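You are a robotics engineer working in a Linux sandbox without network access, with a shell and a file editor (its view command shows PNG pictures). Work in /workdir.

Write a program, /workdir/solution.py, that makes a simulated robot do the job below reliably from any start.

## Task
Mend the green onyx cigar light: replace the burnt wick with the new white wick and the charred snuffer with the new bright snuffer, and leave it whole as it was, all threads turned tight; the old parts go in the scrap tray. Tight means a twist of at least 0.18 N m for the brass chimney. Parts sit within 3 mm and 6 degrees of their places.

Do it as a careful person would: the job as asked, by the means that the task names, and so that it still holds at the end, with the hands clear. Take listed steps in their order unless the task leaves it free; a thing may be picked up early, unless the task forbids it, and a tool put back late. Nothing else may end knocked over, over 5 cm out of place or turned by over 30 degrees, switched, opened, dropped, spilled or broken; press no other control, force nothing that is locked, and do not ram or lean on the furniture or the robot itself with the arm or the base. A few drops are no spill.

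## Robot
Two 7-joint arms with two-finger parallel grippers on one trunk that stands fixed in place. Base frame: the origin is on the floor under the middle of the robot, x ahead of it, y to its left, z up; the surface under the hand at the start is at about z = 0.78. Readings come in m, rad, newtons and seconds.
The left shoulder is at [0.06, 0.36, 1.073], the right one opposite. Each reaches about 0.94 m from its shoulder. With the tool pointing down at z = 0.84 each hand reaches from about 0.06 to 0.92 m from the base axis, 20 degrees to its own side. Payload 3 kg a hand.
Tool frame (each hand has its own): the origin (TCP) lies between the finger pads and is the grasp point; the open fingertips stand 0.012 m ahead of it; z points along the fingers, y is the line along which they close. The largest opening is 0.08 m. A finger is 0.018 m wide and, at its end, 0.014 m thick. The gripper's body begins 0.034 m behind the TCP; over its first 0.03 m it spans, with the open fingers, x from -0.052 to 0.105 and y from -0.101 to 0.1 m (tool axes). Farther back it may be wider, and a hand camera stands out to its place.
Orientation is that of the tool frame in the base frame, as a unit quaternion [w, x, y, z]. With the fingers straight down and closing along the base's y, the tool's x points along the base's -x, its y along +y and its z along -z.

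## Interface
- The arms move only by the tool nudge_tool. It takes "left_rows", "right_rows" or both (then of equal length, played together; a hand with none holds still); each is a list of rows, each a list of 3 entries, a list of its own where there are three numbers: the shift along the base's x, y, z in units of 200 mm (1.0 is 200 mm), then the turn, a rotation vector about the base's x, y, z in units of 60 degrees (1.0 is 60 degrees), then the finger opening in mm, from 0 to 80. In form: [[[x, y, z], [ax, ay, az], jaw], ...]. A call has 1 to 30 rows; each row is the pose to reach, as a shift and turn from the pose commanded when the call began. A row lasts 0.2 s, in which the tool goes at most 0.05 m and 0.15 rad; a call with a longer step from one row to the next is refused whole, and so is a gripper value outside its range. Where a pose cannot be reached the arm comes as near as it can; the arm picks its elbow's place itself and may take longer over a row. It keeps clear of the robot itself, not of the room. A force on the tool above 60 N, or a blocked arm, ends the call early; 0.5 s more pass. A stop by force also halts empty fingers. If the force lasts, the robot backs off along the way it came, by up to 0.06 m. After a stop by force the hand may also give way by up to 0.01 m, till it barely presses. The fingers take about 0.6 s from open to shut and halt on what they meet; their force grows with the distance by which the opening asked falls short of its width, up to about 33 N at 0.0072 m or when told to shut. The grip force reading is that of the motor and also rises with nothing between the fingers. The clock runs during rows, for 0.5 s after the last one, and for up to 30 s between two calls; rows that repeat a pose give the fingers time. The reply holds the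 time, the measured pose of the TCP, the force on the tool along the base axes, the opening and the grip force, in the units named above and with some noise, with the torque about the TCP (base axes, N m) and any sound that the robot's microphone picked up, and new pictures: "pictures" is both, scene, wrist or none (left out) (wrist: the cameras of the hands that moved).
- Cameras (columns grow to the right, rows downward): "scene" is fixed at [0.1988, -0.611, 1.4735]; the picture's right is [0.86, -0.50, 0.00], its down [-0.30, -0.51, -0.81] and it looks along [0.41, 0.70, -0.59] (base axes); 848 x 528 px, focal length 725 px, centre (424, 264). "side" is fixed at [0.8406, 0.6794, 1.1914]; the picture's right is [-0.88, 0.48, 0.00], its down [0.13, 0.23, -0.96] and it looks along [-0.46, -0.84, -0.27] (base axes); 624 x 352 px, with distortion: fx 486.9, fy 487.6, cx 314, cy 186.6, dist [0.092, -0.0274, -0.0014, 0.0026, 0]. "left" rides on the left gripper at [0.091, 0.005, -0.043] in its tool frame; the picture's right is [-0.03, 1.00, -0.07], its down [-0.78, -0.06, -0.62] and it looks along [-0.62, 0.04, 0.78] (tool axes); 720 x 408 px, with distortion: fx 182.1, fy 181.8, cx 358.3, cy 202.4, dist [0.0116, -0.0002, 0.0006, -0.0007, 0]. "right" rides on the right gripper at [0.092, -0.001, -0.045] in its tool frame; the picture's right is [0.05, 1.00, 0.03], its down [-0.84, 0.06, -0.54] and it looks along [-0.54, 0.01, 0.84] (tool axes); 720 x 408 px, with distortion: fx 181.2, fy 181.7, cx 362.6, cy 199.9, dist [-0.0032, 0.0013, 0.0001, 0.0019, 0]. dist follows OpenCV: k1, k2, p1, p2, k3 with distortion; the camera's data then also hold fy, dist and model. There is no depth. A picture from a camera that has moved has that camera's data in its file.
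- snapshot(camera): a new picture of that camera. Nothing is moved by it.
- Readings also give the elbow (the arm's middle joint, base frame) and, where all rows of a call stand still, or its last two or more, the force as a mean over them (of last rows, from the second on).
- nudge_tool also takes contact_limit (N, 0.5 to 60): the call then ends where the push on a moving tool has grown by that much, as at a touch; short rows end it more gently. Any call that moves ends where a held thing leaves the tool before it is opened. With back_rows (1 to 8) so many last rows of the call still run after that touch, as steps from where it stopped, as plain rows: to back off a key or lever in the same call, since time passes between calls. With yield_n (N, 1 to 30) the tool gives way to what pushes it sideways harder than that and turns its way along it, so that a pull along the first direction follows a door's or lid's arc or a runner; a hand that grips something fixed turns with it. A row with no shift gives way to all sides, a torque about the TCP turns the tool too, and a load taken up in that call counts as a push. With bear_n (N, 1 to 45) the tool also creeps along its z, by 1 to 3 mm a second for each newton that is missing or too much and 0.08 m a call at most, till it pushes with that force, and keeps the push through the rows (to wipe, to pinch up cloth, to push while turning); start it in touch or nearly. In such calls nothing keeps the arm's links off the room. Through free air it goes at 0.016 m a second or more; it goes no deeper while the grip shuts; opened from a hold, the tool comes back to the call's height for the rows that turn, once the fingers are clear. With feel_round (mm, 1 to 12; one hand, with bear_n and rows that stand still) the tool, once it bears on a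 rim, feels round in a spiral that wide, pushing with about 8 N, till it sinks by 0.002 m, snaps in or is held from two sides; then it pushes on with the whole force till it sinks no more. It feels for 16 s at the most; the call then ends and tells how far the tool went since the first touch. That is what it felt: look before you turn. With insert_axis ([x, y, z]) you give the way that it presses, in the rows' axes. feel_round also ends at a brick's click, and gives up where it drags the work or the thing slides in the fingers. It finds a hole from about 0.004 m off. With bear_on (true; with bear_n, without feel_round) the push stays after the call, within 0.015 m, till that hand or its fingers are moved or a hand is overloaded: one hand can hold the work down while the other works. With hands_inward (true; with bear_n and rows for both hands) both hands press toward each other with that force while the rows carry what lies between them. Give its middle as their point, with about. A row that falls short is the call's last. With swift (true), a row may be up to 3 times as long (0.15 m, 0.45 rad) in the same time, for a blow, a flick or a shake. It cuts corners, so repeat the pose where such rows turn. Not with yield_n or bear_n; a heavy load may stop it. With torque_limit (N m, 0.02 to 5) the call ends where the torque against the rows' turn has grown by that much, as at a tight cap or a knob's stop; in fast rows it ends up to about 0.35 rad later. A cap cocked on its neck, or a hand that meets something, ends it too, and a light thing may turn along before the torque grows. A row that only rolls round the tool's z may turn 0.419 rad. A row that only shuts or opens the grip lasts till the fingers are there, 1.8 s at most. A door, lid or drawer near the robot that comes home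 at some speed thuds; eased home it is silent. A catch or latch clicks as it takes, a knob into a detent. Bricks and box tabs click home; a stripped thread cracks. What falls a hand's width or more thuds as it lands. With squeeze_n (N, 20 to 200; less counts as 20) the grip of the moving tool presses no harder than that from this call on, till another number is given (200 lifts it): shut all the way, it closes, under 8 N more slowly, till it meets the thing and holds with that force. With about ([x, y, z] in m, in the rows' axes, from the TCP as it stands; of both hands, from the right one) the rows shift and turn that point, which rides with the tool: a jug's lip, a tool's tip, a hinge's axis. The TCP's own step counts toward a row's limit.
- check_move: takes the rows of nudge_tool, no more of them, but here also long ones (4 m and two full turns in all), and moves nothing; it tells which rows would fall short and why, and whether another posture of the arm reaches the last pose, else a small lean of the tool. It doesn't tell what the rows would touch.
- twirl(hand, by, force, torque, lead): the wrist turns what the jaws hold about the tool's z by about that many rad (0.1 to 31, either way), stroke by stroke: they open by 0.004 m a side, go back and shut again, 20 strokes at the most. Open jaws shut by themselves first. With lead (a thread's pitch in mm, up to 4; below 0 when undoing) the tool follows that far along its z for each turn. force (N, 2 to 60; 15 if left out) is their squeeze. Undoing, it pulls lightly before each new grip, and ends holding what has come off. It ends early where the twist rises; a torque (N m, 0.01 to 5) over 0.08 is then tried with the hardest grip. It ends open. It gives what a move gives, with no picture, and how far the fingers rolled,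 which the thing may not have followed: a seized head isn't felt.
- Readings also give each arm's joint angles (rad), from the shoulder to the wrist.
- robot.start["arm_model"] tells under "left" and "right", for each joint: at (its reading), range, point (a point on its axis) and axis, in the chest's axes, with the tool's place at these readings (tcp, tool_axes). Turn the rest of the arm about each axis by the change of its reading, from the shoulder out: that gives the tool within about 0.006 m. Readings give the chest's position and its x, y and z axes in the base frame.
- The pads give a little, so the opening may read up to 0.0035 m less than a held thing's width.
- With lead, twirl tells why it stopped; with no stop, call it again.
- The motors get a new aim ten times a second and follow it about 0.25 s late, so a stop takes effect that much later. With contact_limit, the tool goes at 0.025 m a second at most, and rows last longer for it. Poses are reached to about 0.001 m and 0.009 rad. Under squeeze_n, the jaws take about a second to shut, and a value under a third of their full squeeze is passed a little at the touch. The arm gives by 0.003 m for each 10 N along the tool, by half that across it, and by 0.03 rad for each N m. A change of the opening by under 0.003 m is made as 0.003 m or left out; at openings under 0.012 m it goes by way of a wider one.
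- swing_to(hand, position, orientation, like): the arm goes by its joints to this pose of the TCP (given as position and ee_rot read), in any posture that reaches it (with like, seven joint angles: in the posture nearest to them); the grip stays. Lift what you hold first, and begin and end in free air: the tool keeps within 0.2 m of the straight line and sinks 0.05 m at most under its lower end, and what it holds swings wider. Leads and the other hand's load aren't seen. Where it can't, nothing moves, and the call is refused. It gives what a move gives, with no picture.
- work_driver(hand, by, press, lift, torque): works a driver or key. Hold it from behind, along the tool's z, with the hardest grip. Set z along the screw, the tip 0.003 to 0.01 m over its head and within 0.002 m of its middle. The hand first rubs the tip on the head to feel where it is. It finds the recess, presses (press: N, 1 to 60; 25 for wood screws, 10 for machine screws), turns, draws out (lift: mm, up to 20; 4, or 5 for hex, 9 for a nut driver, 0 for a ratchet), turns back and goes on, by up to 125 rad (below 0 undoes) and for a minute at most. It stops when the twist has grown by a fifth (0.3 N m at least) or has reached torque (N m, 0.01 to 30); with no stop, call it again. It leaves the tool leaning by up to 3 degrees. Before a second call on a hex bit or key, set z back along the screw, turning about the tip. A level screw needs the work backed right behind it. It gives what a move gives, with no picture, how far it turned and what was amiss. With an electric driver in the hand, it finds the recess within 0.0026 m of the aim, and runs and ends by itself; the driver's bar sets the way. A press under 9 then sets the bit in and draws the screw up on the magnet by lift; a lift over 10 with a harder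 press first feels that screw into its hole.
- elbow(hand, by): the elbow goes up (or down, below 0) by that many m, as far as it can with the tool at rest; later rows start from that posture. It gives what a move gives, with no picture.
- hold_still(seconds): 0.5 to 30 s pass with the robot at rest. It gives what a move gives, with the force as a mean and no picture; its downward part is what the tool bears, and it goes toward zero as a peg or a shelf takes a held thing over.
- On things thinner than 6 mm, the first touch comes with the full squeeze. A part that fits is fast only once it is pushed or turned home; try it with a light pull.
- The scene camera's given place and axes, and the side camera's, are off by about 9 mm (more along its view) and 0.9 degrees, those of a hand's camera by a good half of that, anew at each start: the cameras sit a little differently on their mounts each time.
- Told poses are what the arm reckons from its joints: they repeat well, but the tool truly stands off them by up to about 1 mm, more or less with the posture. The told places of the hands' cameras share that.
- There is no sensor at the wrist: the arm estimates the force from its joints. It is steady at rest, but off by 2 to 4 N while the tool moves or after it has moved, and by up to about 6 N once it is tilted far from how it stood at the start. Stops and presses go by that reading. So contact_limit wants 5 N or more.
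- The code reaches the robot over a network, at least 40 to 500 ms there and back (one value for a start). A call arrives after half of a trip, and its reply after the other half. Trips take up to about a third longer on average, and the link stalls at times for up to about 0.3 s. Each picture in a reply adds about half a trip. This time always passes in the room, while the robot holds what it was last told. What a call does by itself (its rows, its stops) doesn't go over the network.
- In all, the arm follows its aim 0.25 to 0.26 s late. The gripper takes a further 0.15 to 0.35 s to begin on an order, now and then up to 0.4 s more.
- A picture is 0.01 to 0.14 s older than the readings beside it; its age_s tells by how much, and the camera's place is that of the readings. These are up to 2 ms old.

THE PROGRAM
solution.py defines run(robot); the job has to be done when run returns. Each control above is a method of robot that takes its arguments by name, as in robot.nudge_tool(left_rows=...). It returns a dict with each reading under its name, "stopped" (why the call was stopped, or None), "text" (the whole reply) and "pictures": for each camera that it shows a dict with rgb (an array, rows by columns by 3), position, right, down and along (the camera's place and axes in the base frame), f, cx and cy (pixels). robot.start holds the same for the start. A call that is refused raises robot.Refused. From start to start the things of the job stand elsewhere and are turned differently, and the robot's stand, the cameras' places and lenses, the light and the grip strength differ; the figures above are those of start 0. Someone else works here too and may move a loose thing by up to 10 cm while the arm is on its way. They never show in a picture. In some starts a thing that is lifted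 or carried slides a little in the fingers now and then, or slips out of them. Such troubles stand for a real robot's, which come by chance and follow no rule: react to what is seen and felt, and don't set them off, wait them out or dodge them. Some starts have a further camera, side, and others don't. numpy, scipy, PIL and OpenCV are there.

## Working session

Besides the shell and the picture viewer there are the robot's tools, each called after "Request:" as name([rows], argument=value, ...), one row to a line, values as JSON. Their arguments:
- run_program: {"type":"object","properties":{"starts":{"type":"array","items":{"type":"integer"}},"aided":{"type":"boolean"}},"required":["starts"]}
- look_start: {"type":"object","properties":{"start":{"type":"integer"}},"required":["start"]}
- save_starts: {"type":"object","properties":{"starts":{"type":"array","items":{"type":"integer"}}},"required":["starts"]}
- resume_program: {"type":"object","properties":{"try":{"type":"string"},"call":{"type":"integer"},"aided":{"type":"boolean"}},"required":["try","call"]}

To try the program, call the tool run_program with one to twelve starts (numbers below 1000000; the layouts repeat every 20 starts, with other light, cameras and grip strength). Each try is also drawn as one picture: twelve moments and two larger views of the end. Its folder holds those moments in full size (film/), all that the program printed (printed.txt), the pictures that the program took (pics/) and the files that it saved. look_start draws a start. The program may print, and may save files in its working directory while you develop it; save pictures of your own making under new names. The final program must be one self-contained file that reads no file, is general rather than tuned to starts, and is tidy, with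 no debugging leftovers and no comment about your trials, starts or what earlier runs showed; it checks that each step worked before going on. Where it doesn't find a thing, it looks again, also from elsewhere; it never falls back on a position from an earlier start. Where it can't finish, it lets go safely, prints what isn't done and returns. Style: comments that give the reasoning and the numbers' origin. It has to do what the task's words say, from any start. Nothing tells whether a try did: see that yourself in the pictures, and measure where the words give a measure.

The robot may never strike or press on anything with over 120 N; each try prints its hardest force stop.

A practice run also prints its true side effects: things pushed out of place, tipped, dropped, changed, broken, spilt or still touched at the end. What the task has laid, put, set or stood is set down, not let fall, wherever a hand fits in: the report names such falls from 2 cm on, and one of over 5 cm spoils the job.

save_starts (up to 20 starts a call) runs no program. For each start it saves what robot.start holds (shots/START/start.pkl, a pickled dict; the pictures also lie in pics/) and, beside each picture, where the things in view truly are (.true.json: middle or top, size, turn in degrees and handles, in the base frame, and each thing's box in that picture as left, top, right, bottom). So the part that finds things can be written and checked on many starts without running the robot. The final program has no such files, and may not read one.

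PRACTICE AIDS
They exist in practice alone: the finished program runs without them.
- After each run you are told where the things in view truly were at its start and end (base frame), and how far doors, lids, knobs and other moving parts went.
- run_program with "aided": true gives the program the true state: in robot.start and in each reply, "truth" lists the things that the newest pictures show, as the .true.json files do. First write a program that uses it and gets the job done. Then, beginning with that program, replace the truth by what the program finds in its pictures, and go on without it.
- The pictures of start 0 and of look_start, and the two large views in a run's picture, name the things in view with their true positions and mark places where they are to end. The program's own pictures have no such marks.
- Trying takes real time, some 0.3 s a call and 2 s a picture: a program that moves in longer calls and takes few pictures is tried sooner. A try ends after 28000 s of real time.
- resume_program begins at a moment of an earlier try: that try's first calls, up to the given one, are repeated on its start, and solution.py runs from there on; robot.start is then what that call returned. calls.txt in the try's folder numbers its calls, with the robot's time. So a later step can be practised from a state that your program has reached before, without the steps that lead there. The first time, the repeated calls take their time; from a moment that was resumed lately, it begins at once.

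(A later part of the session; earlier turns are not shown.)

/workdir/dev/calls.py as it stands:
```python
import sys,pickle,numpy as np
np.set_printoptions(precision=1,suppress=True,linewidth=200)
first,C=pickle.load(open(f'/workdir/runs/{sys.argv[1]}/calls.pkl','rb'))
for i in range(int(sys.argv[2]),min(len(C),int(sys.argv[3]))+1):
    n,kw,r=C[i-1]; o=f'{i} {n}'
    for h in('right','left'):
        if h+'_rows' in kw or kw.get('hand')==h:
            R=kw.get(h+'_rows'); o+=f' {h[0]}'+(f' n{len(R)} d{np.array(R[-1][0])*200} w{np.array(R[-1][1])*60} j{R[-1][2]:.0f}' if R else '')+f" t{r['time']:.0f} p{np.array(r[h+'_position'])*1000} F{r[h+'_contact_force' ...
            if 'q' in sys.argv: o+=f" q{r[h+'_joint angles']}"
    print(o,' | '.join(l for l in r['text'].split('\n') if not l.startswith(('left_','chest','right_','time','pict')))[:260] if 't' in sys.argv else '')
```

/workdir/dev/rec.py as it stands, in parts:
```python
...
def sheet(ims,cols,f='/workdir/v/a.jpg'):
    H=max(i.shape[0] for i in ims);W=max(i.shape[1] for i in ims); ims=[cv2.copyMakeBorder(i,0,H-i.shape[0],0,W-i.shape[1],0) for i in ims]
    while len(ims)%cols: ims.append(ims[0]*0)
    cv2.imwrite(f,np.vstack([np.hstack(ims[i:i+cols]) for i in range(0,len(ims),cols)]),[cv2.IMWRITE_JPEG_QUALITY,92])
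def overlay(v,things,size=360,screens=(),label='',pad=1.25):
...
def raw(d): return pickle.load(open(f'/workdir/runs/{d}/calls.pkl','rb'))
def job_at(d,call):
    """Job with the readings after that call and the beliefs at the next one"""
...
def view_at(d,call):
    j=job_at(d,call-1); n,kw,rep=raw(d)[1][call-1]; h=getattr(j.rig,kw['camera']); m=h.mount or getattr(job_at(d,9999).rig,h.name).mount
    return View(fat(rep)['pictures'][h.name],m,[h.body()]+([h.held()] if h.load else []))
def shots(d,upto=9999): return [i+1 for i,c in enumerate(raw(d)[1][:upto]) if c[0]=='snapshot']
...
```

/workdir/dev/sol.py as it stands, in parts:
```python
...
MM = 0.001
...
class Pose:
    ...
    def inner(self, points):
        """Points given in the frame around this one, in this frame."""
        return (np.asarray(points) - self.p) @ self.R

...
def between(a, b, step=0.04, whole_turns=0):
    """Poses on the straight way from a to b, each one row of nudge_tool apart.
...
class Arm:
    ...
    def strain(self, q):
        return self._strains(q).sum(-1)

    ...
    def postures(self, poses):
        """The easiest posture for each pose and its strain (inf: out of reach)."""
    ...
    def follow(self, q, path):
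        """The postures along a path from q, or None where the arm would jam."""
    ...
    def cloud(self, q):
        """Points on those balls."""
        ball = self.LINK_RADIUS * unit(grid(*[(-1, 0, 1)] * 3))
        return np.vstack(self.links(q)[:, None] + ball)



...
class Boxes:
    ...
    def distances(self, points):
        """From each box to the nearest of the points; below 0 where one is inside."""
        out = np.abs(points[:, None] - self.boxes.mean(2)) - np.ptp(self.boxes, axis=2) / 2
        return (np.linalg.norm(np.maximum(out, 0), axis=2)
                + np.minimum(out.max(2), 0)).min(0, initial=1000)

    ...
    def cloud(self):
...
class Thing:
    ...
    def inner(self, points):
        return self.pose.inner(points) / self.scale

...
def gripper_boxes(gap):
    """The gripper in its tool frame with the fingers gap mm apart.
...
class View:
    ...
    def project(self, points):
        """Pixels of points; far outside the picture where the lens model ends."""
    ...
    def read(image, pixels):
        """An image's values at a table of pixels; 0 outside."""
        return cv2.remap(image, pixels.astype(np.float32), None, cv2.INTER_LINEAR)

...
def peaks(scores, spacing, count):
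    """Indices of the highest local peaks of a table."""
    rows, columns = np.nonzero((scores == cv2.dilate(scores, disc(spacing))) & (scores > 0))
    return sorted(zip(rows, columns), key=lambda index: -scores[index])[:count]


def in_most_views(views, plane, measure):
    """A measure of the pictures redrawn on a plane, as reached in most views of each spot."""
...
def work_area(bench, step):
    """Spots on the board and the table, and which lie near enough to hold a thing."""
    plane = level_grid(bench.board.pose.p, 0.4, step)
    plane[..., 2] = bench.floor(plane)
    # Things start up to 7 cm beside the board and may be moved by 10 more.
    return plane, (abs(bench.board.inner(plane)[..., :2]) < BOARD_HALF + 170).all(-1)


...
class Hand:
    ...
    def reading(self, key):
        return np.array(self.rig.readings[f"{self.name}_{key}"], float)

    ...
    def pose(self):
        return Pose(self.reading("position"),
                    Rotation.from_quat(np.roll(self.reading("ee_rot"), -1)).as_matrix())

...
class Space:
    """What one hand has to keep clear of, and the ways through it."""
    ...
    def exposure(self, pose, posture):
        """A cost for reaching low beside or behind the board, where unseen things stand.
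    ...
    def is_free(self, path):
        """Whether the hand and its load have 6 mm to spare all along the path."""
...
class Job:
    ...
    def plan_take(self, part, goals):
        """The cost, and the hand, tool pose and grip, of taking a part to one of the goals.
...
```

Request:
run_program(starts=[16,14,17,18,3,4,6,8,11,13], aided=true)

```text
start 16: the program ran to its end; ended at 556 s after 294 calls; force stops 0; side effects: none; picture: runs/037_start16/film.png
truly, at the start (base frame, m): white wick middle [0.598, -0.155, 0.764], turned -34.0 degrees; brass chimney middle [0.607, -0.084, 0.838], turned -90.0 degrees; bright snuffer middle [0.546, -0.326, 0.757], turned 34.0 degrees; charred snuffer middle [0.607, -0.084, 0.869], turned -90.0 degrees; scrap top [0.586, 0.063, 0.761], turned -98.0 degrees; cotton swab middle [0.627, -0.408, 0.818], turned 105.0 degrees; cotton swab middle [0.652, -0.386, 0.818], turned 105.0 degrees; cotton swab middle [0.683, -0.392, 0.818], turned 105.0 degrees; small screwdriver middle [0.71, -0.378, 0.805], turned -55.0 degrees; scrap tray middle [0.586, 0.063, 0.766], turned -98.0 degrees; wooden tool block middle [0.668, -0.389, 0.763], turned -75.0 degrees; yellow polishing cloth middle [0.79, 0.015, 0.746], its own corners [[0.701, 0.113, 0.746], [0.691, -0.07, 0.746], [0.874, -0.08, 0.746], [0.884, 0.102, 0.746]], 100% lying open; onyx cigar light body middle [0.607, -0.084, 0.799], turned -90.0 degrees; toothbrush middle [0.761, -0.301, 0.754], turned 19.0 degrees; green job board middle [0.558, -0.084, 0.768], turned -90.0 degrees; swab tin lid middle [0.979, 0.033, 0.764], turned to -0.0 degrees (shut 0.0, open 102.0)
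truly, at the end (base frame, m): white wick middle [0.607, -0.084, 0.821], turned -169.0 degrees; brass chimney middle [0.607, -0.084, 0.838], turned 167.0 degrees; bright snuffer middle [0.607, -0.084, 0.869], turned -14.0 degrees; burnt wick middle [0.609, 0.064, 0.768], turned 136.0 degrees; charred snuffer middle [0.56, 0.067, 0.778], turned -97.0 degrees; scrap top [0.584, 0.064, 0.761], turned -98.0 degrees; cotton swab middle [0.627, -0.408, 0.818], turned 105.0 degrees; cotton swab middle [0.652, -0.386, 0.818], turned 105.0 degrees
truly, parts that move: swab tin lid turns from 0 (shut) to 102 (open) degrees: -0 at the start, -0 to -0 on the way, -0 at the end

start 14: the program ran to its end; ended at 716 s after 289 calls; force stops 0; side effects: none; picture: runs/037_start14/film.png
truly, at the start (base frame, m): white wick middle [0.646, -0.005, 0.75], turned -97.0 degrees; brass chimney middle [0.663, 0.121, 0.819], turned -87.0 degrees; bright snuffer middle [0.565, -0.056, 0.759], turned -124.0 degrees; charred snuffer middle [0.663, 0.121, 0.848], turned -87.0 degrees; scrap top [0.643, 0.225, 0.747], turned -81.0 degrees; cotton swab middle [0.754, -0.178, 0.811], turned 79.0 degrees; cotton swab middle [0.788, -0.169, 0.811], turned 79.0 degrees; cotton swab middle [0.816, -0.19, 0.811], turned 79.0 degrees; small screwdriver middle [0.848, -0.188, 0.796], turned -81.0 degrees; wooden tool block middle [0.802, -0.179, 0.752], turned -101.0 degrees; scrap tray middle [0.643, 0.225, 0.751], turned -81.0 degrees; toothbrush middle [0.842, -0.048, 0.741], turned 16.0 degrees; onyx cigar light body middle [0.663, 0.121, 0.782], turned -87.0 degrees; green job board middle [0.617, 0.119, 0.754], turned -87.0 degrees
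truly, at the end (base frame, m): white wick middle [0.663, 0.122, 0.803], turned 59.0 degrees; brass chimney middle [0.663, 0.121, 0.819], turned -90.0 degrees; bright snuffer middle [0.663, 0.121, 0.848], turned -107.0 degrees; burnt wick middle [0.668, 0.231, 0.754], turned 144.0 degrees; charred snuffer middle [0.62, 0.222, 0.763], turned -141.0 degrees; scrap top [0.643, 0.225, 0.747], turned -81.0 degrees
truly, parts that move: swab tin lid turns from 0 (shut) to 102 (open) degrees: -0 at the start, -0 to -0 on the way, -0 at the end

start 17: the program ran to its end; ended at 681 s after 316 calls; force stops 0; side effects: none; picture: runs/037_start17/film.png
truly, at the start (base frame, m): white wick middle [0.405, -0.17, 0.745], turned -10.0 degrees; brass chimney middle [0.528, -0.102, 0.813], turned -95.0 degrees; bright snuffer middle [0.619, -0.05, 0.744], turned 70.0 degrees; charred snuffer middle [0.528, -0.102, 0.841], turned -95.0 degrees; scrap top [0.523, 0.025, 0.742], turned -7.0 degrees; cotton swab middle [0.612, -0.4, 0.807], turned 119.0 degrees; cotton swab middle [0.592, -0.43, 0.807], turned 119.0 degrees; cotton swab middle [0.647, -0.399, 0.807], turned 119.0 degrees; onyx cigar light body middle [0.528, -0.102, 0.777], turned -95.0 degrees; small screwdriver middle [0.671, -0.376, 0.793], turned -41.0 degrees; green job board middle [0.483, -0.098, 0.749], turned -95.0 degrees; scrap tray middle [0.523, 0.025, 0.746], turned -7.0 degrees; wooden tool block middle [0.63, -0.4, 0.747], turned -61.0 degrees; yellow polishing cloth middle [0.719, 0.008, 0.728], its own corners [[0.626, 0.101, 0.729], [0.625, -0.079, 0.728], [0.806, -0.082, 0.729], [0.808, 0.099, 0.728]], 100% lying open; toothbrush middle [0.713, -0.297, 0.736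], turned 10.0 degrees; swab tin lid middle [0.897, 0.009, 0.748], turned to -0.0 degrees (shut 0.0, open 102.0)
truly, at the end (base frame, m): white wick middle [0.528, -0.103, 0.797], turned 29.0 degrees; brass chimney middle [0.528, -0.103, 0.813], turned -93.0 degrees; bright snuffer middle [0.528, -0.103, 0.841], turned 80.0 degrees; burnt wick middle [0.524, 0.006, 0.748], turned 63.0 degrees; charred snuffer middle [0.526, 0.051, 0.757], turned -112.0 degrees; scrap top [0.524, 0.03, 0.742], turned -7.0 degrees; cotton swab middle [0.592, -0.43, 0.807], turned 119.0 degrees; cotton swab middle [0.612, -0.4, 0.807], turned 119.0 degrees; cotton swab middle [0.647, -0.399, 0.807], turned 119.0 degrees
truly, parts that move: swab tin lid turns from 0 (shut) to 102 (open) degrees: -0 at the start, -0 to -0 on the way, -0 at the end
Trouble while looking round: the tray was not found.

start 18: the program ran to its end; ended at 618 s after 304 calls; force stops 0; side effects: none; picture: runs/037_start18/film.png
truly, at the start (base frame, m): white wick middle [0.361, -0.171, 0.749], turned 126.0 degrees; brass chimney middle [0.518, -0.077, 0.802], turned -97.0 degrees; bright snuffer middle [0.534, -0.2, 0.737], turned -20.0 degrees; charred snuffer middle [0.518, -0.077, 0.833], turned -97.0 degrees; scrap top [0.493, 0.081, 0.724], turned 81.0 degrees; cotton swab middle [0.578, -0.408, 0.784], turned 108.0 degrees; cotton swab middle [0.602, -0.384, 0.784], turned 108.0 degrees; cotton swab middle [0.636, -0.389, 0.784], turned 108.0 degrees; small screwdriver middle [0.662, -0.372, 0.77], turned -52.0 degrees; scrap tray middle [0.493, 0.081, 0.729], turned 81.0 degrees; wooden tool block middle [0.619, -0.387, 0.727], turned -72.0 degrees;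 yellow polishing cloth middle [0.698, 0.019, 0.709], its own corners [[0.613, 0.116, 0.709], [0.6, -0.06, 0.709], [0.778, -0.074, 0.709], [0.791, 0.102, 0.709]], 100% lying open; onyx cigar light body middle [0.518, -0.077, 0.762], turned -97.0 degrees; toothbrush middle [0.691, -0.291, 0.715], turned -51.0 degrees; green job board middle [0.469, -0.071, 0.732], turned -97.0 degrees; swab tin lid middle [0.866, 0.009, 0.728], turned to -0.0 degrees (shut 0.0, open 102.0)
truly, at the end (base frame, m): white wick middle [0.517, -0.078, 0.785], turned 104.0 degrees; brass chimney middle [0.517, -0.078, 0.802], turned 30.0 degrees; bright snuffer middle [0.517, -0.078, 0.833], turned -12.0 degrees; burnt wick middle [0.515, 0.084, 0.731], turned 131.0 degrees; charred snuffer middle [0.468, 0.084, 0.741], turned -113.0 degrees; scrap top [0.493, 0.081, 0.724], turned 81.0 degrees; cotton swab middle [0.578, -0.408, 0.784], turned 108.0 degrees; cotton swab middle [0.602, -0.384, 0.784], turned 108.0 degrees; cotton swab middle [0.636, -0.389, 0.784], turned 108.0 degrees
truly, parts that move: swab tin lid turns from 0 (shut) to 102 (open) degrees: -0 at the start, -0 to -0 on the way, -0 at the end
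Trouble while looking round: the tray was not found.

start 3: the program ran to its end; ended at 654 s after 290 calls; force stops 0; side effects: none; picture: runs/037_start3/film.png
truly, at the start (base frame, m): white wick middle [0.582, -0.312, 0.734], turned -100.0 degrees; brass chimney middle [0.648, -0.051, 0.813], turned -94.0 degrees; bright snuffer middle [0.634, -0.16, 0.753], turned -2.0 degrees; charred snuffer middle [0.648, -0.051, 0.842], turned -94.0 degrees; scrap top [0.611, 0.07, 0.741], turned -172.0 degrees; scrap tray middle [0.611, 0.07, 0.746], turned -172.0 degrees; cotton swab middle [0.699, -0.351, 0.805], turned 78.0 degrees; cotton swab middle [0.732, -0.342, 0.805], turned 78.0 degrees; onyx cigar light body middle [0.648, -0.051, 0.777], turned -94.0 degrees; cotton swab middle [0.76, -0.364, 0.805], turned 78.0 degrees; green job board middle [0.603, -0.048, 0.748], turned -94.0 degrees; small screwdriver middle [0.792, -0.363, 0.79], turned -82.0 degrees; wooden tool block middle [0.746, -0.353, 0.746], turned -102.0 degrees; yellow polishing cloth middle [0.819, 0.077, 0.727], its own corners [[0.726, 0.169, 0.728], [0.725, -0.011, 0.727], [0.906, -0.012, 0.728], [0.906, 0.168, 0.727]], 100% lying open
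truly, at the end (base frame, m): white wick middle [0.648, -0.051, 0.797], turned -105.0 degrees; brass chimney middle [0.648, -0.051, 0.813], turned 117.0 degrees; bright snuffer middle [0.648, -0.051, 0.842], turned -51.0 degrees; burnt wick middle [0.618, 0.048, 0.747], turned -29.0 degrees; charred snuffer middle [0.608, 0.096, 0.757], turned -53.0 degrees; scrap top [0.611, 0.074, 0.741], turned -172.0 degrees
truly, parts that move: swab tin lid turns from 0 (shut) to 102 (open) degrees: -0 at the start, -0 to -0 on the way, -0 at the end

start 4: the program ran to its end; ended at 656 s after 307 calls; force stops 0; side effects: none; picture: runs/037_start4/film.png
truly, at the start (base frame, m): white wick middle [0.571, -0.129, 0.805], turned 105.0 degrees; brass chimney middle [0.666, 0.049, 0.882], turned -80.0 degrees; bright snuffer middle [0.743, 0.078, 0.803], turned -172.0 degrees; charred snuffer middle [0.666, 0.049, 0.914], turned -80.0 degrees; scrap top [0.628, 0.184, 0.801], turned 93.0 degrees; scrap tray middle [0.628, 0.184, 0.806], turned 93.0 degrees; cotton swab middle [0.831, -0.31, 0.863], turned 147.0 degrees; onyx cigar light body middle [0.666, 0.049, 0.841], turned -80.0 degrees; cotton swab middle [0.861, -0.293, 0.863], turned 147.0 degrees; cotton swab middle [0.828, -0.345, 0.863], turned 147.0 degrees; small screwdriver middle [0.871, -0.262, 0.848], turned -12.0 degrees; green job board middle [0.615, 0.04, 0.809], turned -80.0 degrees; toothbrush middle [0.847, -0.112, 0.794], turned -41.0 degrees; yellow polishing cloth middle [0.828, 0.196, 0.786], its own corners [[0.717, 0.282, 0.786], [0.74, 0.09, 0.786], [0.933, 0.112, 0.786], [0.91, 0.304, 0.786]], 100% lying open; wooden tool block middle [0.846, -0.302, 0.804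], turned -32.0 degrees
truly, at the end (base frame, m): white wick middle [0.666, 0.049, 0.864], turned 178.0 degrees; brass chimney middle [0.666, 0.049, 0.882], turned -169.0 degrees; bright snuffer middle [0.666, 0.049, 0.914], turned -57.0 degrees; burnt wick middle [0.651, 0.189, 0.809], turned -129.0 degrees; charred snuffer middle [0.6, 0.183, 0.819], turned -101.0 degrees; scrap top [0.626, 0.184, 0.801], turned 94.0 degrees
truly, parts that move: swab tin lid turns from 0 (shut) to 102 (open) degrees: -0 at the start, -0 to -0 on the way, -0 at the end

start 6: the program ran to its end; ended at 474 s after 210 calls; force stops 0; side effects: none; picture: runs/037_start6/film.png
truly, at the start (base frame, m): white wick middle [0.425, -0.199, 0.761], turned 78.0 degrees; brass chimney middle [0.524, -0.072, 0.834], turned -97.0 degrees; bright snuffer middle [0.535, -0.207, 0.77], turned -39.0 degrees; charred snuffer middle [0.524, -0.072, 0.865], turned -97.0 degrees; scrap top [0.507, 0.055, 0.757], turned 66.0 degrees; cotton swab middle [0.54, -0.418, 0.826], turned 112.0 degrees; cotton swab middle [0.515, -0.446, 0.826], turned 112.0 degrees; cotton swab middle [0.577, -0.421, 0.826], turned 112.0 degrees; small screwdriver middle [0.605, -0.401, 0.81], turned -48.0 degrees; scrap tray middle [0.507, 0.055, 0.762], turned 66.0 degrees; yellow polishing cloth middle [0.699, 0.004, 0.742], its own corners [[0.615, 0.107, 0.743], [0.595, -0.074, 0.742], [0.777, -0.096, 0.743], [0.797, 0.086, 0.742]], 100% lying open; wooden tool block middle [0.559, -0.42, 0.763], turned -68.0 degrees; onyx cigar light body middle [0.524, -0.072, 0.795], turned -97.0 degrees; toothbrush middle [0.655, -0.333, 0.75], turned -5.0 degrees; green job board middle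 [0.476, -0.066, 0.765], turned -97.0 degrees; swab tin lid middle [0.867, 0.001, 0.764], turned to -0.0 degrees (shut 0.0, open 102.0)
truly, at the end (base frame, m): white wick middle [0.425, -0.199, 0.761], turned 78.0 degrees; steel wick collar middle [0.421, -0.096, 0.76], turned -122.0 degrees; brass chimney middle [0.43, -0.015, 0.773], turned 58.0 degrees; bright snuffer middle [0.535, -0.207, 0.77], turned -39.0 degrees; burnt wick middle [0.527, 0.041, 0.764], turned -107.0 degrees; charred snuffer middle [0.485, 0.063, 0.774], turned -99.0 degrees; scrap top [0.506, 0.054, 0.757], turned 66.0 degrees; cotton swab middle [0.515, -0.446, 0.826], turned 112.0 degrees; cotton swab middle [0.54, -0.418, 0.826], turned 112.0 degrees; cotton swab middle [0.577, -0.421, 0.826], turned 112.0 degrees; small screwdriver middle [0.605, -0.401, 0.81], turned -48.0 degrees; wooden tool block middle [0.559, -0.42, 0.763], turned -68.0 degrees
truly, parts that move: swab tin lid turns from 0 (shut) to 102 (open) degrees: -0 at the start, -0 to -0 on the way, -0 at the end
Trouble while looking round: the tray was not found.
Trouble with the white wick: no hand can get at the white wick.
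Trouble with the white wick: no hand can get at the white wick.
Trouble with the white wick: no hand can get at the white wick.
Trouble with the white wick: no hand can get at the white wick.
Trouble with the white wick: no hand can get at the white wick.
Trouble with the white wick: no hand can get at the white wick.
Trouble with the white wick: no hand can get at the white wick.
Stopped, as no hand can get at the white wick. Not done: mount the white wick, mount the collar, mount the chimney, mount the bright snuffer, review the charred snuffer, review the burnt wick

start 8: the program ran to its end; ended at 700 s after 299 calls; force stops 0; side effects: none; picture: runs/037_start8/film.png
truly, at the start (base frame, m): white wick middle [0.501, -0.083, 0.716], turned -11.0 degrees; brass chimney middle [0.634, 0.039, 0.785], turned -89.0 degrees; bright snuffer middle [0.707, 0.059, 0.714], turned -169.0 degrees; charred snuffer middle [0.634, 0.039, 0.814], turned -89.0 degrees; scrap top [0.626, 0.159, 0.713], turned 10.0 degrees; cotton swab middle [0.724, -0.244, 0.774], turned 83.0 degrees; cotton swab middle [0.756, -0.233, 0.774], turned 83.0 degrees; cotton swab middle [0.784, -0.252, 0.774], turned 83.0 degrees; small screwdriver middle [0.815, -0.248, 0.76], turned -77.0 degrees; wooden tool block middle [0.77, -0.243, 0.717], turned -97.0 degrees; scrap tray middle [0.626, 0.159, 0.717], turned 10.0 degrees; onyx cigar light body middle [0.634, 0.039, 0.749], turned -89.0 degrees; green job board middle [0.589, 0.038, 0.72], turned -89.0 degrees; toothbrush middle [0.832, -0.139, 0.706], turned -42.0 degrees
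truly, at the end (base frame, m): white wick middle [0.634, 0.039, 0.769], turned 35.0 degrees; brass chimney middle [0.634, 0.039, 0.785], turned 72.0 degrees; bright snuffer middle [0.634, 0.039, 0.814], turned 44.0 degrees; burnt wick middle [0.63, 0.142, 0.719], turned 110.0 degrees; charred snuffer middle [0.619, 0.182, 0.729], turned -110.0 degrees; scrap top [0.624, 0.161, 0.713], turned 10.0 degrees
truly, parts that move: swab tin lid turns from 0 (shut) to 102 (open) degrees: -0 at the start, -0 to -0 on the way, -0 at the end

start 11: the program ran to its end; ended at 757 s after 371 calls; force stops 0; side effects: none; picture: runs/037_start11/film.png
truly, at the start (base frame, m): white wick middle [0.624, -0.22, 0.831], turned 123.0 degrees; brass chimney middle [0.531, -0.028, 0.899], turned -86.0 degrees; bright snuffer middle [0.586, -0.168, 0.83], turned -20.0 degrees; charred snuffer middle [0.531, -0.028, 0.932], turned -86.0 degrees; scrap top [0.482, 0.095, 0.816], turned 105.0 degrees; cotton swab middle [0.639, -0.379, 0.88], turned 102.0 degrees; cotton swab middle [0.611, -0.401, 0.88], turned 102.0 degrees; cotton swab middle [0.673, -0.388, 0.88], turned 102.0 degrees; scrap tray middle [0.482, 0.095, 0.822], turned 105.0 degrees; small screwdriver middle [0.703, -0.373, 0.865], turned -58.0 degrees; onyx cigar light body middle [0.531, -0.028, 0.857], turned -86.0 degrees; wooden tool block middle [0.656, -0.383, 0.82], turned -78.0 degrees; toothbrush middle [0.725, -0.257, 0.809], turned 10.0 degrees; green job board middle [0.479, -0.032, 0.825], turned -86.0 degrees; yellow polishing cloth middle [0.718, 0.087, 0.801], its own corners [[0.609, 0.182, 0.801], [0.622, -0.015, 0.801], [0.82, -0.004, 0.801], [0.808, 0.193,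 0.801]], 100% lying open; felt polishing block middle [0.824, -0.102, 0.813], turned -101.0 degrees
truly, at the end (base frame, m): white wick middle [0.53, -0.028, 0.881], turned 111.0 degrees; brass chimney middle [0.53, -0.028, 0.899], turned -36.0 degrees; bright snuffer middle [0.53, -0.028, 0.931], turned -38.0 degrees; burnt wick middle [0.509, 0.097, 0.824], turned -128.0 degrees; charred snuffer middle [0.46, 0.085, 0.835], turned -118.0 degrees; scrap top [0.481, 0.095, 0.816], turned 105.0 degrees; cotton swab middle [0.611, -0.401, 0.88], turned 102.0 degrees; cotton swab middle [0.639, -0.379, 0.88], turned 102.0 degrees; cotton swab middle [0.673, -0.388, 0.88], turned 102.0 degrees; small screwdriver middle [0.703, -0.373, 0.865], turned -58.0 degrees; wooden tool block middle [0.656, -0.383, 0.82], turned -78.0 degrees
truly, parts that move: swab tin lid turns from 0 (shut) to 102 (open) degrees: -0 at the start, -0 to -0 on the way, -0 at the end
Trouble while looking round: the tray was not found.
Trouble with the charred snuffer: the part left the fingers.
Trouble with the bright snuffer: the right hand cannot put the bright snuffer there.

start 13: the program ran to its end; ended at 570 s after 298 calls; force stops 0; side effects: none; picture: runs/037_start13/film.png
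truly, at the start (base frame, m): white wick middle [0.477, -0.248, 0.72], turned -91.0 degrees; brass chimney middle [0.604, -0.189, 0.786], turned -93.0 degrees; bright snuffer middle [0.521, -0.228, 0.729], turned -17.0 degrees; charred snuffer middle [0.604, -0.189, 0.814], turned -93.0 degrees; scrap top [0.596, -0.087, 0.717], turned 77.0 degrees; scrap tray middle [0.596, -0.087, 0.721], turned 77.0 degrees; onyx cigar light body middle [0.604, -0.189, 0.751], turned -93.0 degrees; green job board middle [0.561, -0.187, 0.724], turned -93.0 degrees; cotton swab middle [0.668, -0.499, 0.78], turned 126.0 degrees; cotton swab middle [0.653, -0.529, 0.78], turned 126.0 degrees; cotton swab middle [0.702, -0.493, 0.78], turned 126.0 degrees; small screwdriver middle [0.722, -0.469, 0.765], turned -34.0 degrees; yellow polishing cloth middle [0.781, -0.092, 0.704], its own corners [[0.702, 0.005, 0.704], [0.683, -0.166, 0.704], [0.855, -0.186, 0.704], [0.874, -0.015, 0.704]], 100% lying open; wooden tool block middle [0.685, -0.496, 0.722], turned -54.0 degrees; toothbrush middle [0.737, -0.402, 0.71], turned 15.0 degrees
truly, at the end (base frame, m): white wick middle [0.604, -0.189, 0.771], turned -20.0 degrees; brass chimney middle [0.604, -0.189, 0.786], turned 31.0 degrees; bright snuffer middle [0.604, -0.189, 0.814], turned -156.0 degrees; burnt wick middle [0.613, -0.095, 0.723], turned -57.0 degrees; charred snuffer middle [0.575, -0.082, 0.732], turned -88.0 degrees; scrap top [0.597, -0.087, 0.717], turned 77.0 degrees
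truly, parts that move: swab tin lid turns from 0 (shut) to 102 (open) degrees: -0 at the start, -0 to -0 on the way, -0 at the end
Trouble with the white wick: the right hand found no way.
```

```bash
cd /workdir && grep -H "\] tray [0-9]" runs/03[67]*/log.txt | sed 's/runs.0//; s/.log.txt//; s/  */ /g' | cut -c1-80;  for s in 11 13; do grep -v "force on the" runs/037_start$s/log.txt | grep -B7 -A7 TROUBLE | sed 's/  */ /g'| cut -c1-150; done; dev/lg 037_start6 130 | head -16
```

```text
36_start10:[18] tray 0.84 E[-0.39 -1.06 -0.88]
36_start14:[17] tray 0.83 E[-0.59 0.5 0.15]
36_start15:[17] tray 0.80 E[ 0.72 -0.72 0.22]
36_start16:[17] tray 0.83 E[-0.12 -1.74 0.16]
36_start19:[18] tray 0.79 E[-0.55 0.27 0.01]
36_start7:[17] tray 0.83 E[-0.93 -1.85 -0.08]
37_start11:[17] tray 0.13 E[180.61 127.43 -12.5 ]
37_start11:[30] tray 0.84 E[ 0.09 0.19 -0.05]
37_start13:[17] tray 0.79 E[ 1.04 -1.2 0.23]
37_start14:[17] tray 0.83 E[-0.9 -0.33 1.05]
37_start16:[17] tray 0.81 E[0.12 0.37 0.01]
37_start17:[17] tray 0.15 E[-235.33 169.67 -10.98]
37_start17:[32] tray 0.85 E[-0.72 -0.6 0.06]
37_start18:[17] tray 0.15 E[134.58 111.69 -11.58]
37_start18:[31] tray 0.79 E[-0.34 -0.15 1.43]
37_start3:[18] tray 0.82 E[-0.68 -1.38 0.55]
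37_start4:[17] tray 0.82 E[-0.8 0.43 0.49]
37_start6:[17] tray 0.09 E[269.24 104.38 -10.98]
37_start6:[32] tray 0.84 E[ 1.59 -0.38 0.44]
37_start8:[18] tray 0.84 E[ 0.4 -0.41 1.32]
[52] push [0. 0.5 0.1] [ 0.7 -1. -27.3] [0.1 0.3 0. ] [-1.8 1.5 29.1]
[53] push [-0.2 0.4 0.1] [ 1.7 2. -32.5] [ 0. 0.3 -0.1] [-0.4 0.4 30.7]
[54] push [0. 0.5 0.1] [ 1.1 0.4 -34.8] [ 0.1 0.3 -0.2] [-1.2 1.1 35.5]
[55] push [-0.1 0.5 0.2] [ 1. 0.6 -36.5] [ 0.1 0.4 -0.2] [ 0.6 0.2 37.1]
[56] push [0.2 1. 1.1] [ -0.6 -1.1 -37.6] [ 0.1 0.5 -0.3] [ 0.2 0.8 39.9]
[57] push [-0.3 0.9 4.1] [ 0.2 -0.6 -38.4] [ 0.1 0.5 -0.4] [-1.2 1.3 44.3]
[58] -> nudge_tool stopped in row 1 (right hand): the held thing left the tool; the commanded pose is now the measured one 
[63] TROUBLE the part left the fingers
[68] elbow [ 1.48 0.21 -1.05 2.51 2.23 1.17 0.53]
[73] elbow [ 0.35 0.5 0.31 1.55 -0.09 1.55 -2.99]
[75] lighter 2 0.55 [0.09 0.41 0. ] E[ 0.15 -0.61 -0.4 ]
[75] seat charred snuffer [0.65 0.65 0.2 0.04] [0.01 0.23 1.23] 0.69 E[ 0.12 -0.43 -0.54] tilt 1/0 age0
[75] plan charred snuffer right 7.87
[78] lighter 3 0.72 [-0.25 -0.25 0. ] E[-0.1 -0.86 -0.4 ]
[80] grip charred snuffer right pitch 70.00 off [0.05 0.38 0.63] gap 0.06 [ 0.6 -0.1 0.7] G 55.4
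--
[285] lighter 2 0.35 [ 0.1 -0.63 0. ] E[-0.62 -0.33 -0.4 ]
[285] seat chimney [0.69 0.69 0.2 0.25] [0.03 0.01 1.18] 0.14 E[-0.59 -0.32 0.49] tilt 0/0 age0
[285] absent bright snuffer [0.17, 0.11, 0.18]
[289] locate bright snuffer [0.89 0.61 0.52 0.59] 0.99 0.67 E[-0.4 -0.25 0.16] tilt 0/0 age0
[289] plan bright snuffer right 2.12
[291] confirm bright snuffer 0.80 [0.13 0.11 0.29] E[-0.27 -0.14 0.44] tilt 0/0 age0
[293] grip bright snuffer right pitch 0.00 off [ 0.28 0.14 -0.13] gap -1.08 [ 0.3 -0.1 2.2] G 54.8
[295] TROUBLE the right hand cannot put the bright snuffer there
[297] held bright snuffer E[ 0.63 0.23 16.64] tilt 0/0 age0
[299] set down 17.18 [-0.2 -1.3 1.5]
[302] held bright snuffer E[ 0.33 0.07 17.15] tilt 0/0 age0
[304] set down 17.08 [-0.4 0.6 1.9]
[307] held bright snuffer E[ 0.96 -0.56 16.94] tilt 0/1 age0
[309] set down 16.98 [-0.6 0.4 1.6]
[312] confirm bright snuffer 0.45 [-3.41 1.58 -0.11] E[-2.45 0.62 16.74] tilt 0/0 age0
[121] confirm burnt wick 0.70 [ 1.77 2.87 -0.55] E[4.16 2.26 4.69] tilt 70/80 age0
[125] elbow [ 0.53 0.42 -0.21 2.18 0.03 0.49 0.82]
[127] lighter 2 0.41 [ 1.37 -0.06 0. ] E[0.99 0.99 0.74]
[127] absent white wick [0.01, 0.02, -0.0]
[131] locate white wick [0.08 0.71] 0.81 0.68 E[0.6 0.6 1.2] tilt 90/90 age0
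[131] plan white wick right 6.29
[131] swing
[133] TROUBLE the right hand found no way
[136] elbow [ 2.69 0.6 -2.29 2.79 0.65 0.53 -0.14]
[139] elbow [ 0.69 0.4 -0.35 2.54 0.56 0.26 0.35]
[141] locate white wick [0.07 0.72] 0.82 0.64 E[0.47 0.7 1.27] tilt 90/90 age0
[141] absent white wick [0.01, 0.02, -0.0]
[145] locate white wick [0.11 0.72] 0.82 0.68 E[0.53 0.64 1.46] tilt 90/90 age0
[145] plan white wick right 7.41
[148] confirm white wick 0.60 [-0.14 -0.29 0.08] E[0.39 0.33 1.54] tilt 90/90 age0
[130] confirm burnt wick 0.77 [0.16 -1.86 -0.04] E[0.08 0.15 -2.59] tilt 73/80
[134] lighter 2 0.61 [-0.17 -0.66 0. ] E[-0.39 0.38 0.97]
[134] absent white wick [0.1, 0.17, 0.05]
[135] elbow [-0. 0.26 0.59 2.44 0.56 0.1 -1.05]
[139] locate white wick [0.11 0.79] 0.89 0.72 E[0.07 0.08 -0.04] tilt 89/90
[139] plan white wick right inf
[139] plan white wick left inf
[139] plan white wick right inf
[139] plan white wick left inf
[139] plan white wick right inf
[139] plan white wick left inf
[139] TROUBLE no hand can get at the white wick
[142] elbow [-0.03 0.02 0.49 2.76 -0.02 0.37 -2.14]
[146] locate white wick [0.11 0.79] 0.89 0.63 E[-0.01 -0.02 -0.11] tilt 89/90
[146] absent white wick [0.1, 0.17, 0.05]
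[147] elbow [-0.21 0.27 0.56 2.53 -0.04 0.71 -2.75]
```

```bash
cd /workdir && cat > /tmp/a.py <<'E'
from rec import *
ims=[]
for d in ['037_start%d'%i for i in (11,17,18,6)]:
    j=job_at(d,17); b=j.bench; V=[view_at(d,s) for s in shots(d,17)[-6:]]
    plane,near=work_area(b,.005)
    grey=cv2.blur(in_most_views(V,plane+.01*Z,lambda rgb:np.maximum(0,100-cv2.cvtColor(rgb,cv2.COLOR_RGB2HSV)[...,1].astype(float))),(17,17))*near
    T=[t for t in raw(d)[0]['truth'] if t['name']=='scrap tray'][0]
    print(d,[( (plane[i]-T['centre'])[:2].round(3).tolist(),round(float(grey[i]))) for i in peaks(grey,10,5)])
    p2,_=work_area(b,.002); im=np.median([v.read(v.rgb,v.project(p2+.01*Z)) for v in V],0).astype('u1')[...,::-1]
    ims+= [im]
sheet(ims,4)
E
dev/py /tmp/a.py
```

```text
037_start11 [([0.146, 0.234], 83), ([0.186, 0.154], 83), ([-0.114, 0.229], 82), ([0.016, 0.014], 65), ([-0.264, -0.156], 64)]
037_start17 [([-0.206, 0.182], 89), ([0.099, 0.212], 88), ([0.109, 0.212], 88), ([-0.066, 0.227], 86), ([-0.286, -0.133], 63)]
037_start18 [([-0.147, 0.215], 78), ([0.158, 0.135], 77), ([0.153, 0.19], 77), ([0.163, 0.19], 77), ([0.013, -0.005], 70)]
037_start6 [([0.244, 0.135], 90), ([0.244, 0.145], 90), ([0.129, 0.235], 90), ([-0.036, 0.255], 90), ([-0.241, 0.275], 88)]
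```

View /workdir/v/a.jpg

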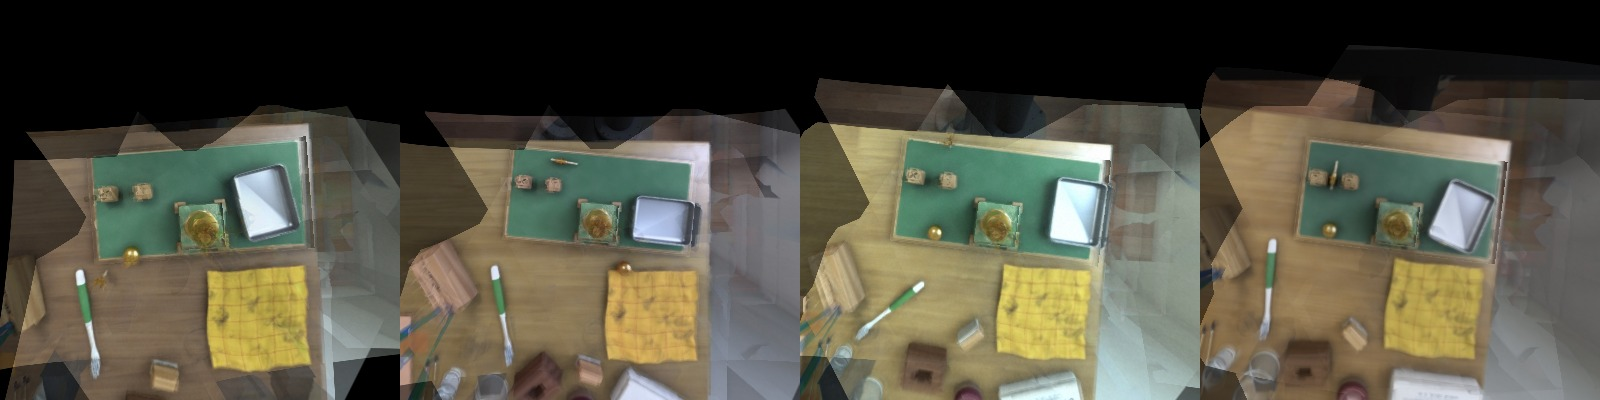

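```bash
cd /workdir && cat > /tmp/a.py <<'E'
from rec import *
d='037_start13'; j=job_at(d,131); b=j.bench; h=j.rig.right; p=b.new_wick
c,(hand,pose,grip)=j.plan_take(p,seat_goals); goal=pose+(p.top+.03-pose.p[2])*Z
sp=Space(b,h); arm=h.arm; now=h.joints; start=h.pose
(e,),(st,)=arm.postures([goal]); print(now,e,st,sp.exposure(start,now),sp.exposure(goal,e),goal.p,goal.axis,start.axis)
for rise in (0,.09,.2):
    level=min(start.p[2],goal.p[2])+rise; a,bb=(q+max(0,level-q.p[2])*Z for q in (start,goal))
    for w in (0,1,-1):
        path=between(start,a)+between(a,bb,.04,w)+between(bb,goal); P=arm.follow(now,path)
        print(rise,w,P and (P[-1],arm.strain(P[-1]),max(map(sp.exposure,path,P)),sp.is_free([a]+between(a,bb,.01,w)),all(map(sp.links_clear,P))))
for c in (132,133,134,135,136): print(c,raw(d)[1][c-1][0],job_at(d,c).rig.right.joints)
for d in ('037_start17','037_start3','037_start8'):
    last=None
    for s in shots(d):
        T=[t for t in raw(d)[1][s-1][2].get('truth') or [] if t['name']=='scrap tray']
        if T:
            c=np.array(T[0]['centre'])
            if last is not None and np.linalg.norm(c-last[1])>.0012: print(d,last[0],s,(c-last[1])/MM)
            last=(s,c)
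E
dev/py /tmp/a.py
```

```text
[0] plan white wick right 6.29
[-0.02  0.38  0.24  2.56 -0.41  0.24 -0.96] [ 1.11  0.58 -0.55  2.42  2.3   0.1  -1.61] 0.42227583407599667 0.0 0.0 [ 0.46 -0.25  0.76] [ 0.34 -0.   -0.94] [-0.   -0.01 -1.  ]
0 0 (array([ 0.57,  0.49, -0.2 ,  2.76,  0.1 , -0.42,  0.31]), np.float64(1.2277384321557245), np.float64(0.0), True, True)
0 1 None
0 -1 None
0.09 0 None
0.09 1 None
0.09 -1 None
0.2 0 None
0.2 1 None
0.2 -1 None
132 nudge_tool [-0.14 -0.27  0.44  2.52  0.14  0.87 -1.38]
133 swing_to [ 2.19  1.34 -1.9   2.7   1.36  1.21 -0.56]
134 nudge_tool [ 2.19  1.34 -1.9   2.7   1.36  1.21 -0.56]
135 nudge_tool [ 2.19  1.34 -1.9   2.7   1.36  1.21 -0.56]
136 elbow [ 2.69  0.6  -2.29  2.79  0.65  0.53 -0.14]
037_start17 129 134 [1. 5. 0.]
037_start3 111 116 [0. 4. 0.]
037_start8 114 118 [-2.  1.  0.]
```

```bash
cd /workdir && dev/lg 037_start17 128 | head -5; python3 dev/calls.py 037_start17 129 134 | cut -c1-170; grep -h -A3 "held burnt" runs/03[67]*/log.txt | grep "set down" | awk '{printf "%s ", $4}'; echo; grep -h -A3 "held charred" runs/03[67]*/log.txt | grep "set down" | awk '{printf "%s ", $4}'; cat > /tmp/a.py <<'E'
from rec import *
ims=[]
for d,cs in (('037_start17',(129,134)),('037_start3',(111,116))):
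    for c in cs:
        j=job_at(d,c-1); ims.append(overlay(view_at(d,c),[j.bench.tray],420,pad=1.4))
sheet(ims,4)
E
dev/py /tmp/a.py
```

```text
[128] tray there 0.67
[129] held burnt wick E[0.59 -0.42 -0.36] tilt 70/70
[131] set down -4.08 [1.4 0.8 0.5]
[134] confirm burnt wick 0.46 [0.25 1.99 -0.05] E[0.26 -1.44 0.97] tilt 70/80
[135] elbow [0.94 0.58 -0.13 2.14 -1.67 0.68 -0.87]
129 snapshot 
130 nudge_tool r n16 d[  0.2   0.7 -38.5] w[-0.2  0.1  0.4] j0 t308 p[504.7   5.1 760.2] F[1.5, 0.9, 0.1] g8.0/60.1 
131 nudge_tool r n3 d[ 0.2 -0.6 -4.1] w[0.1 0.3 0.1] j0 t310 p[505.1   5.  760. ] F[1.4, 0.8, 0.5] g8.0/59.6 
132 nudge_tool r n1 d[0. 0. 0.] w[0. 0. 0.] j18 t311 p[505.6   4.9 760.9] F[2.5, 0.2, 1.9] g17.9/0.1 
133 nudge_tool r n4 d[ 0.   0.  28.8] w[0. 0. 0.] j18 t313 p[505.5   4.2 788. ] F[1.8, 0.9, -2.4] g18.2/0.1 
134 snapshot 
-1.46 -7.25 -6.82 -7.66 -7.36 -6.86 -6.83 -0.57 -7.20 -7.81 -4.08 -7.18 -4.88 -7.01 -8.39 -7.84 
-0.75 -0.53 -0.53 -0.96 -0.82 -0.71 -0.36 -0.47 -1.29 -1.14 -0.81 -1.86 -0.58 -1.09 -1.01 -0.81 
```

View /workdir/v/a.jpg

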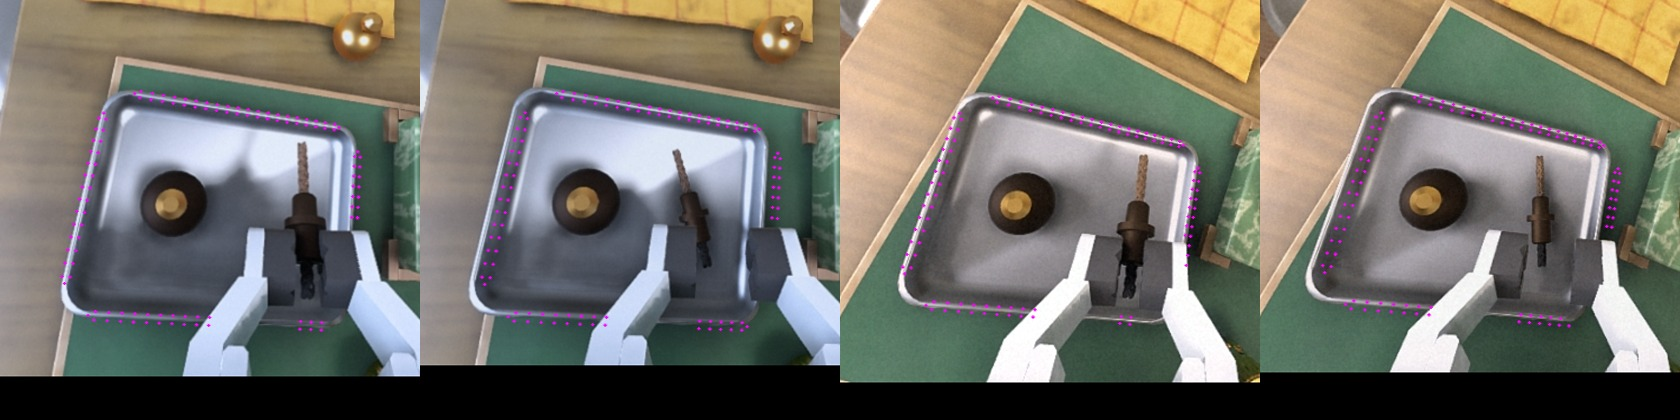

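```bash
cd /workdir && cat > /tmp/a.py <<'E'
from rec import *
for d,c in (('037_start17',131),('037_start17',132),('037_start3',113),('037_start3',114),('037_start8',116)):
    j=job_at(d,c); h=j.rig.right; b=j.bench; B=gripper_boxes(round(h.gap/MM))
    print(d,c,h.gap,b.tray.inner(h.pose.p),h.pose.axis,h.reading('contact_force'))
    for t in (b.tray,b.old_snuffer,b.lighter,b.chimney,b.collar):
        D=B.distances(h.pose.inner(t.cloud())/MM); print('  ',t.name,D.min().round(1),D.argmin(),end='')
    print()
E
dev/py /tmp/a.py
```

```text
037_start17 131 0.008 [15.75 22.41 23.19] [ 0.76 -0.17 -0.63] [1.4 0.8 0.5]
   scrap tray 5.0 5   charred snuffer 12.1 1   lighter 30.2 6   chimney 15.3 7   collar 132.6 6
037_start17 132 0.0179 [15.21 22.46 24.15] [ 0.75 -0.18 -0.63] [2.5 0.2 1.9]
   scrap tray 4.8 5   charred snuffer 7.4 1   lighter 31.1 6   chimney 16.7 7   collar 133.3 6
037_start3 113 0.008 [-16.16 -22.7   23.14] [ 0.77  0.02 -0.63] [0.  0.6 1.4]
   scrap tray 5.3 5   charred snuffer 12.9 1   lighter 28.5 0   chimney 15.6 6   collar 59.6 7
037_start3 114 0.0179 [-15.86 -22.85  23.88] [ 0.77  0.02 -0.64] [0.1 0.1 2.8]
   scrap tray 5.3 5   charred snuffer 8.3 1   lighter 24.1 0   chimney 16.1 6   collar 60.1 7
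037_start8 116 0.0169 [-11.28 -33.52  23.28] [ 0.45  0.39 -0.8 ] [2.1 1.9 5. ]
   scrap tray 2.2 3   charred snuffer 21.0 1   lighter 7.6 7   chimney 5.8 7   collar 67.4 8
```

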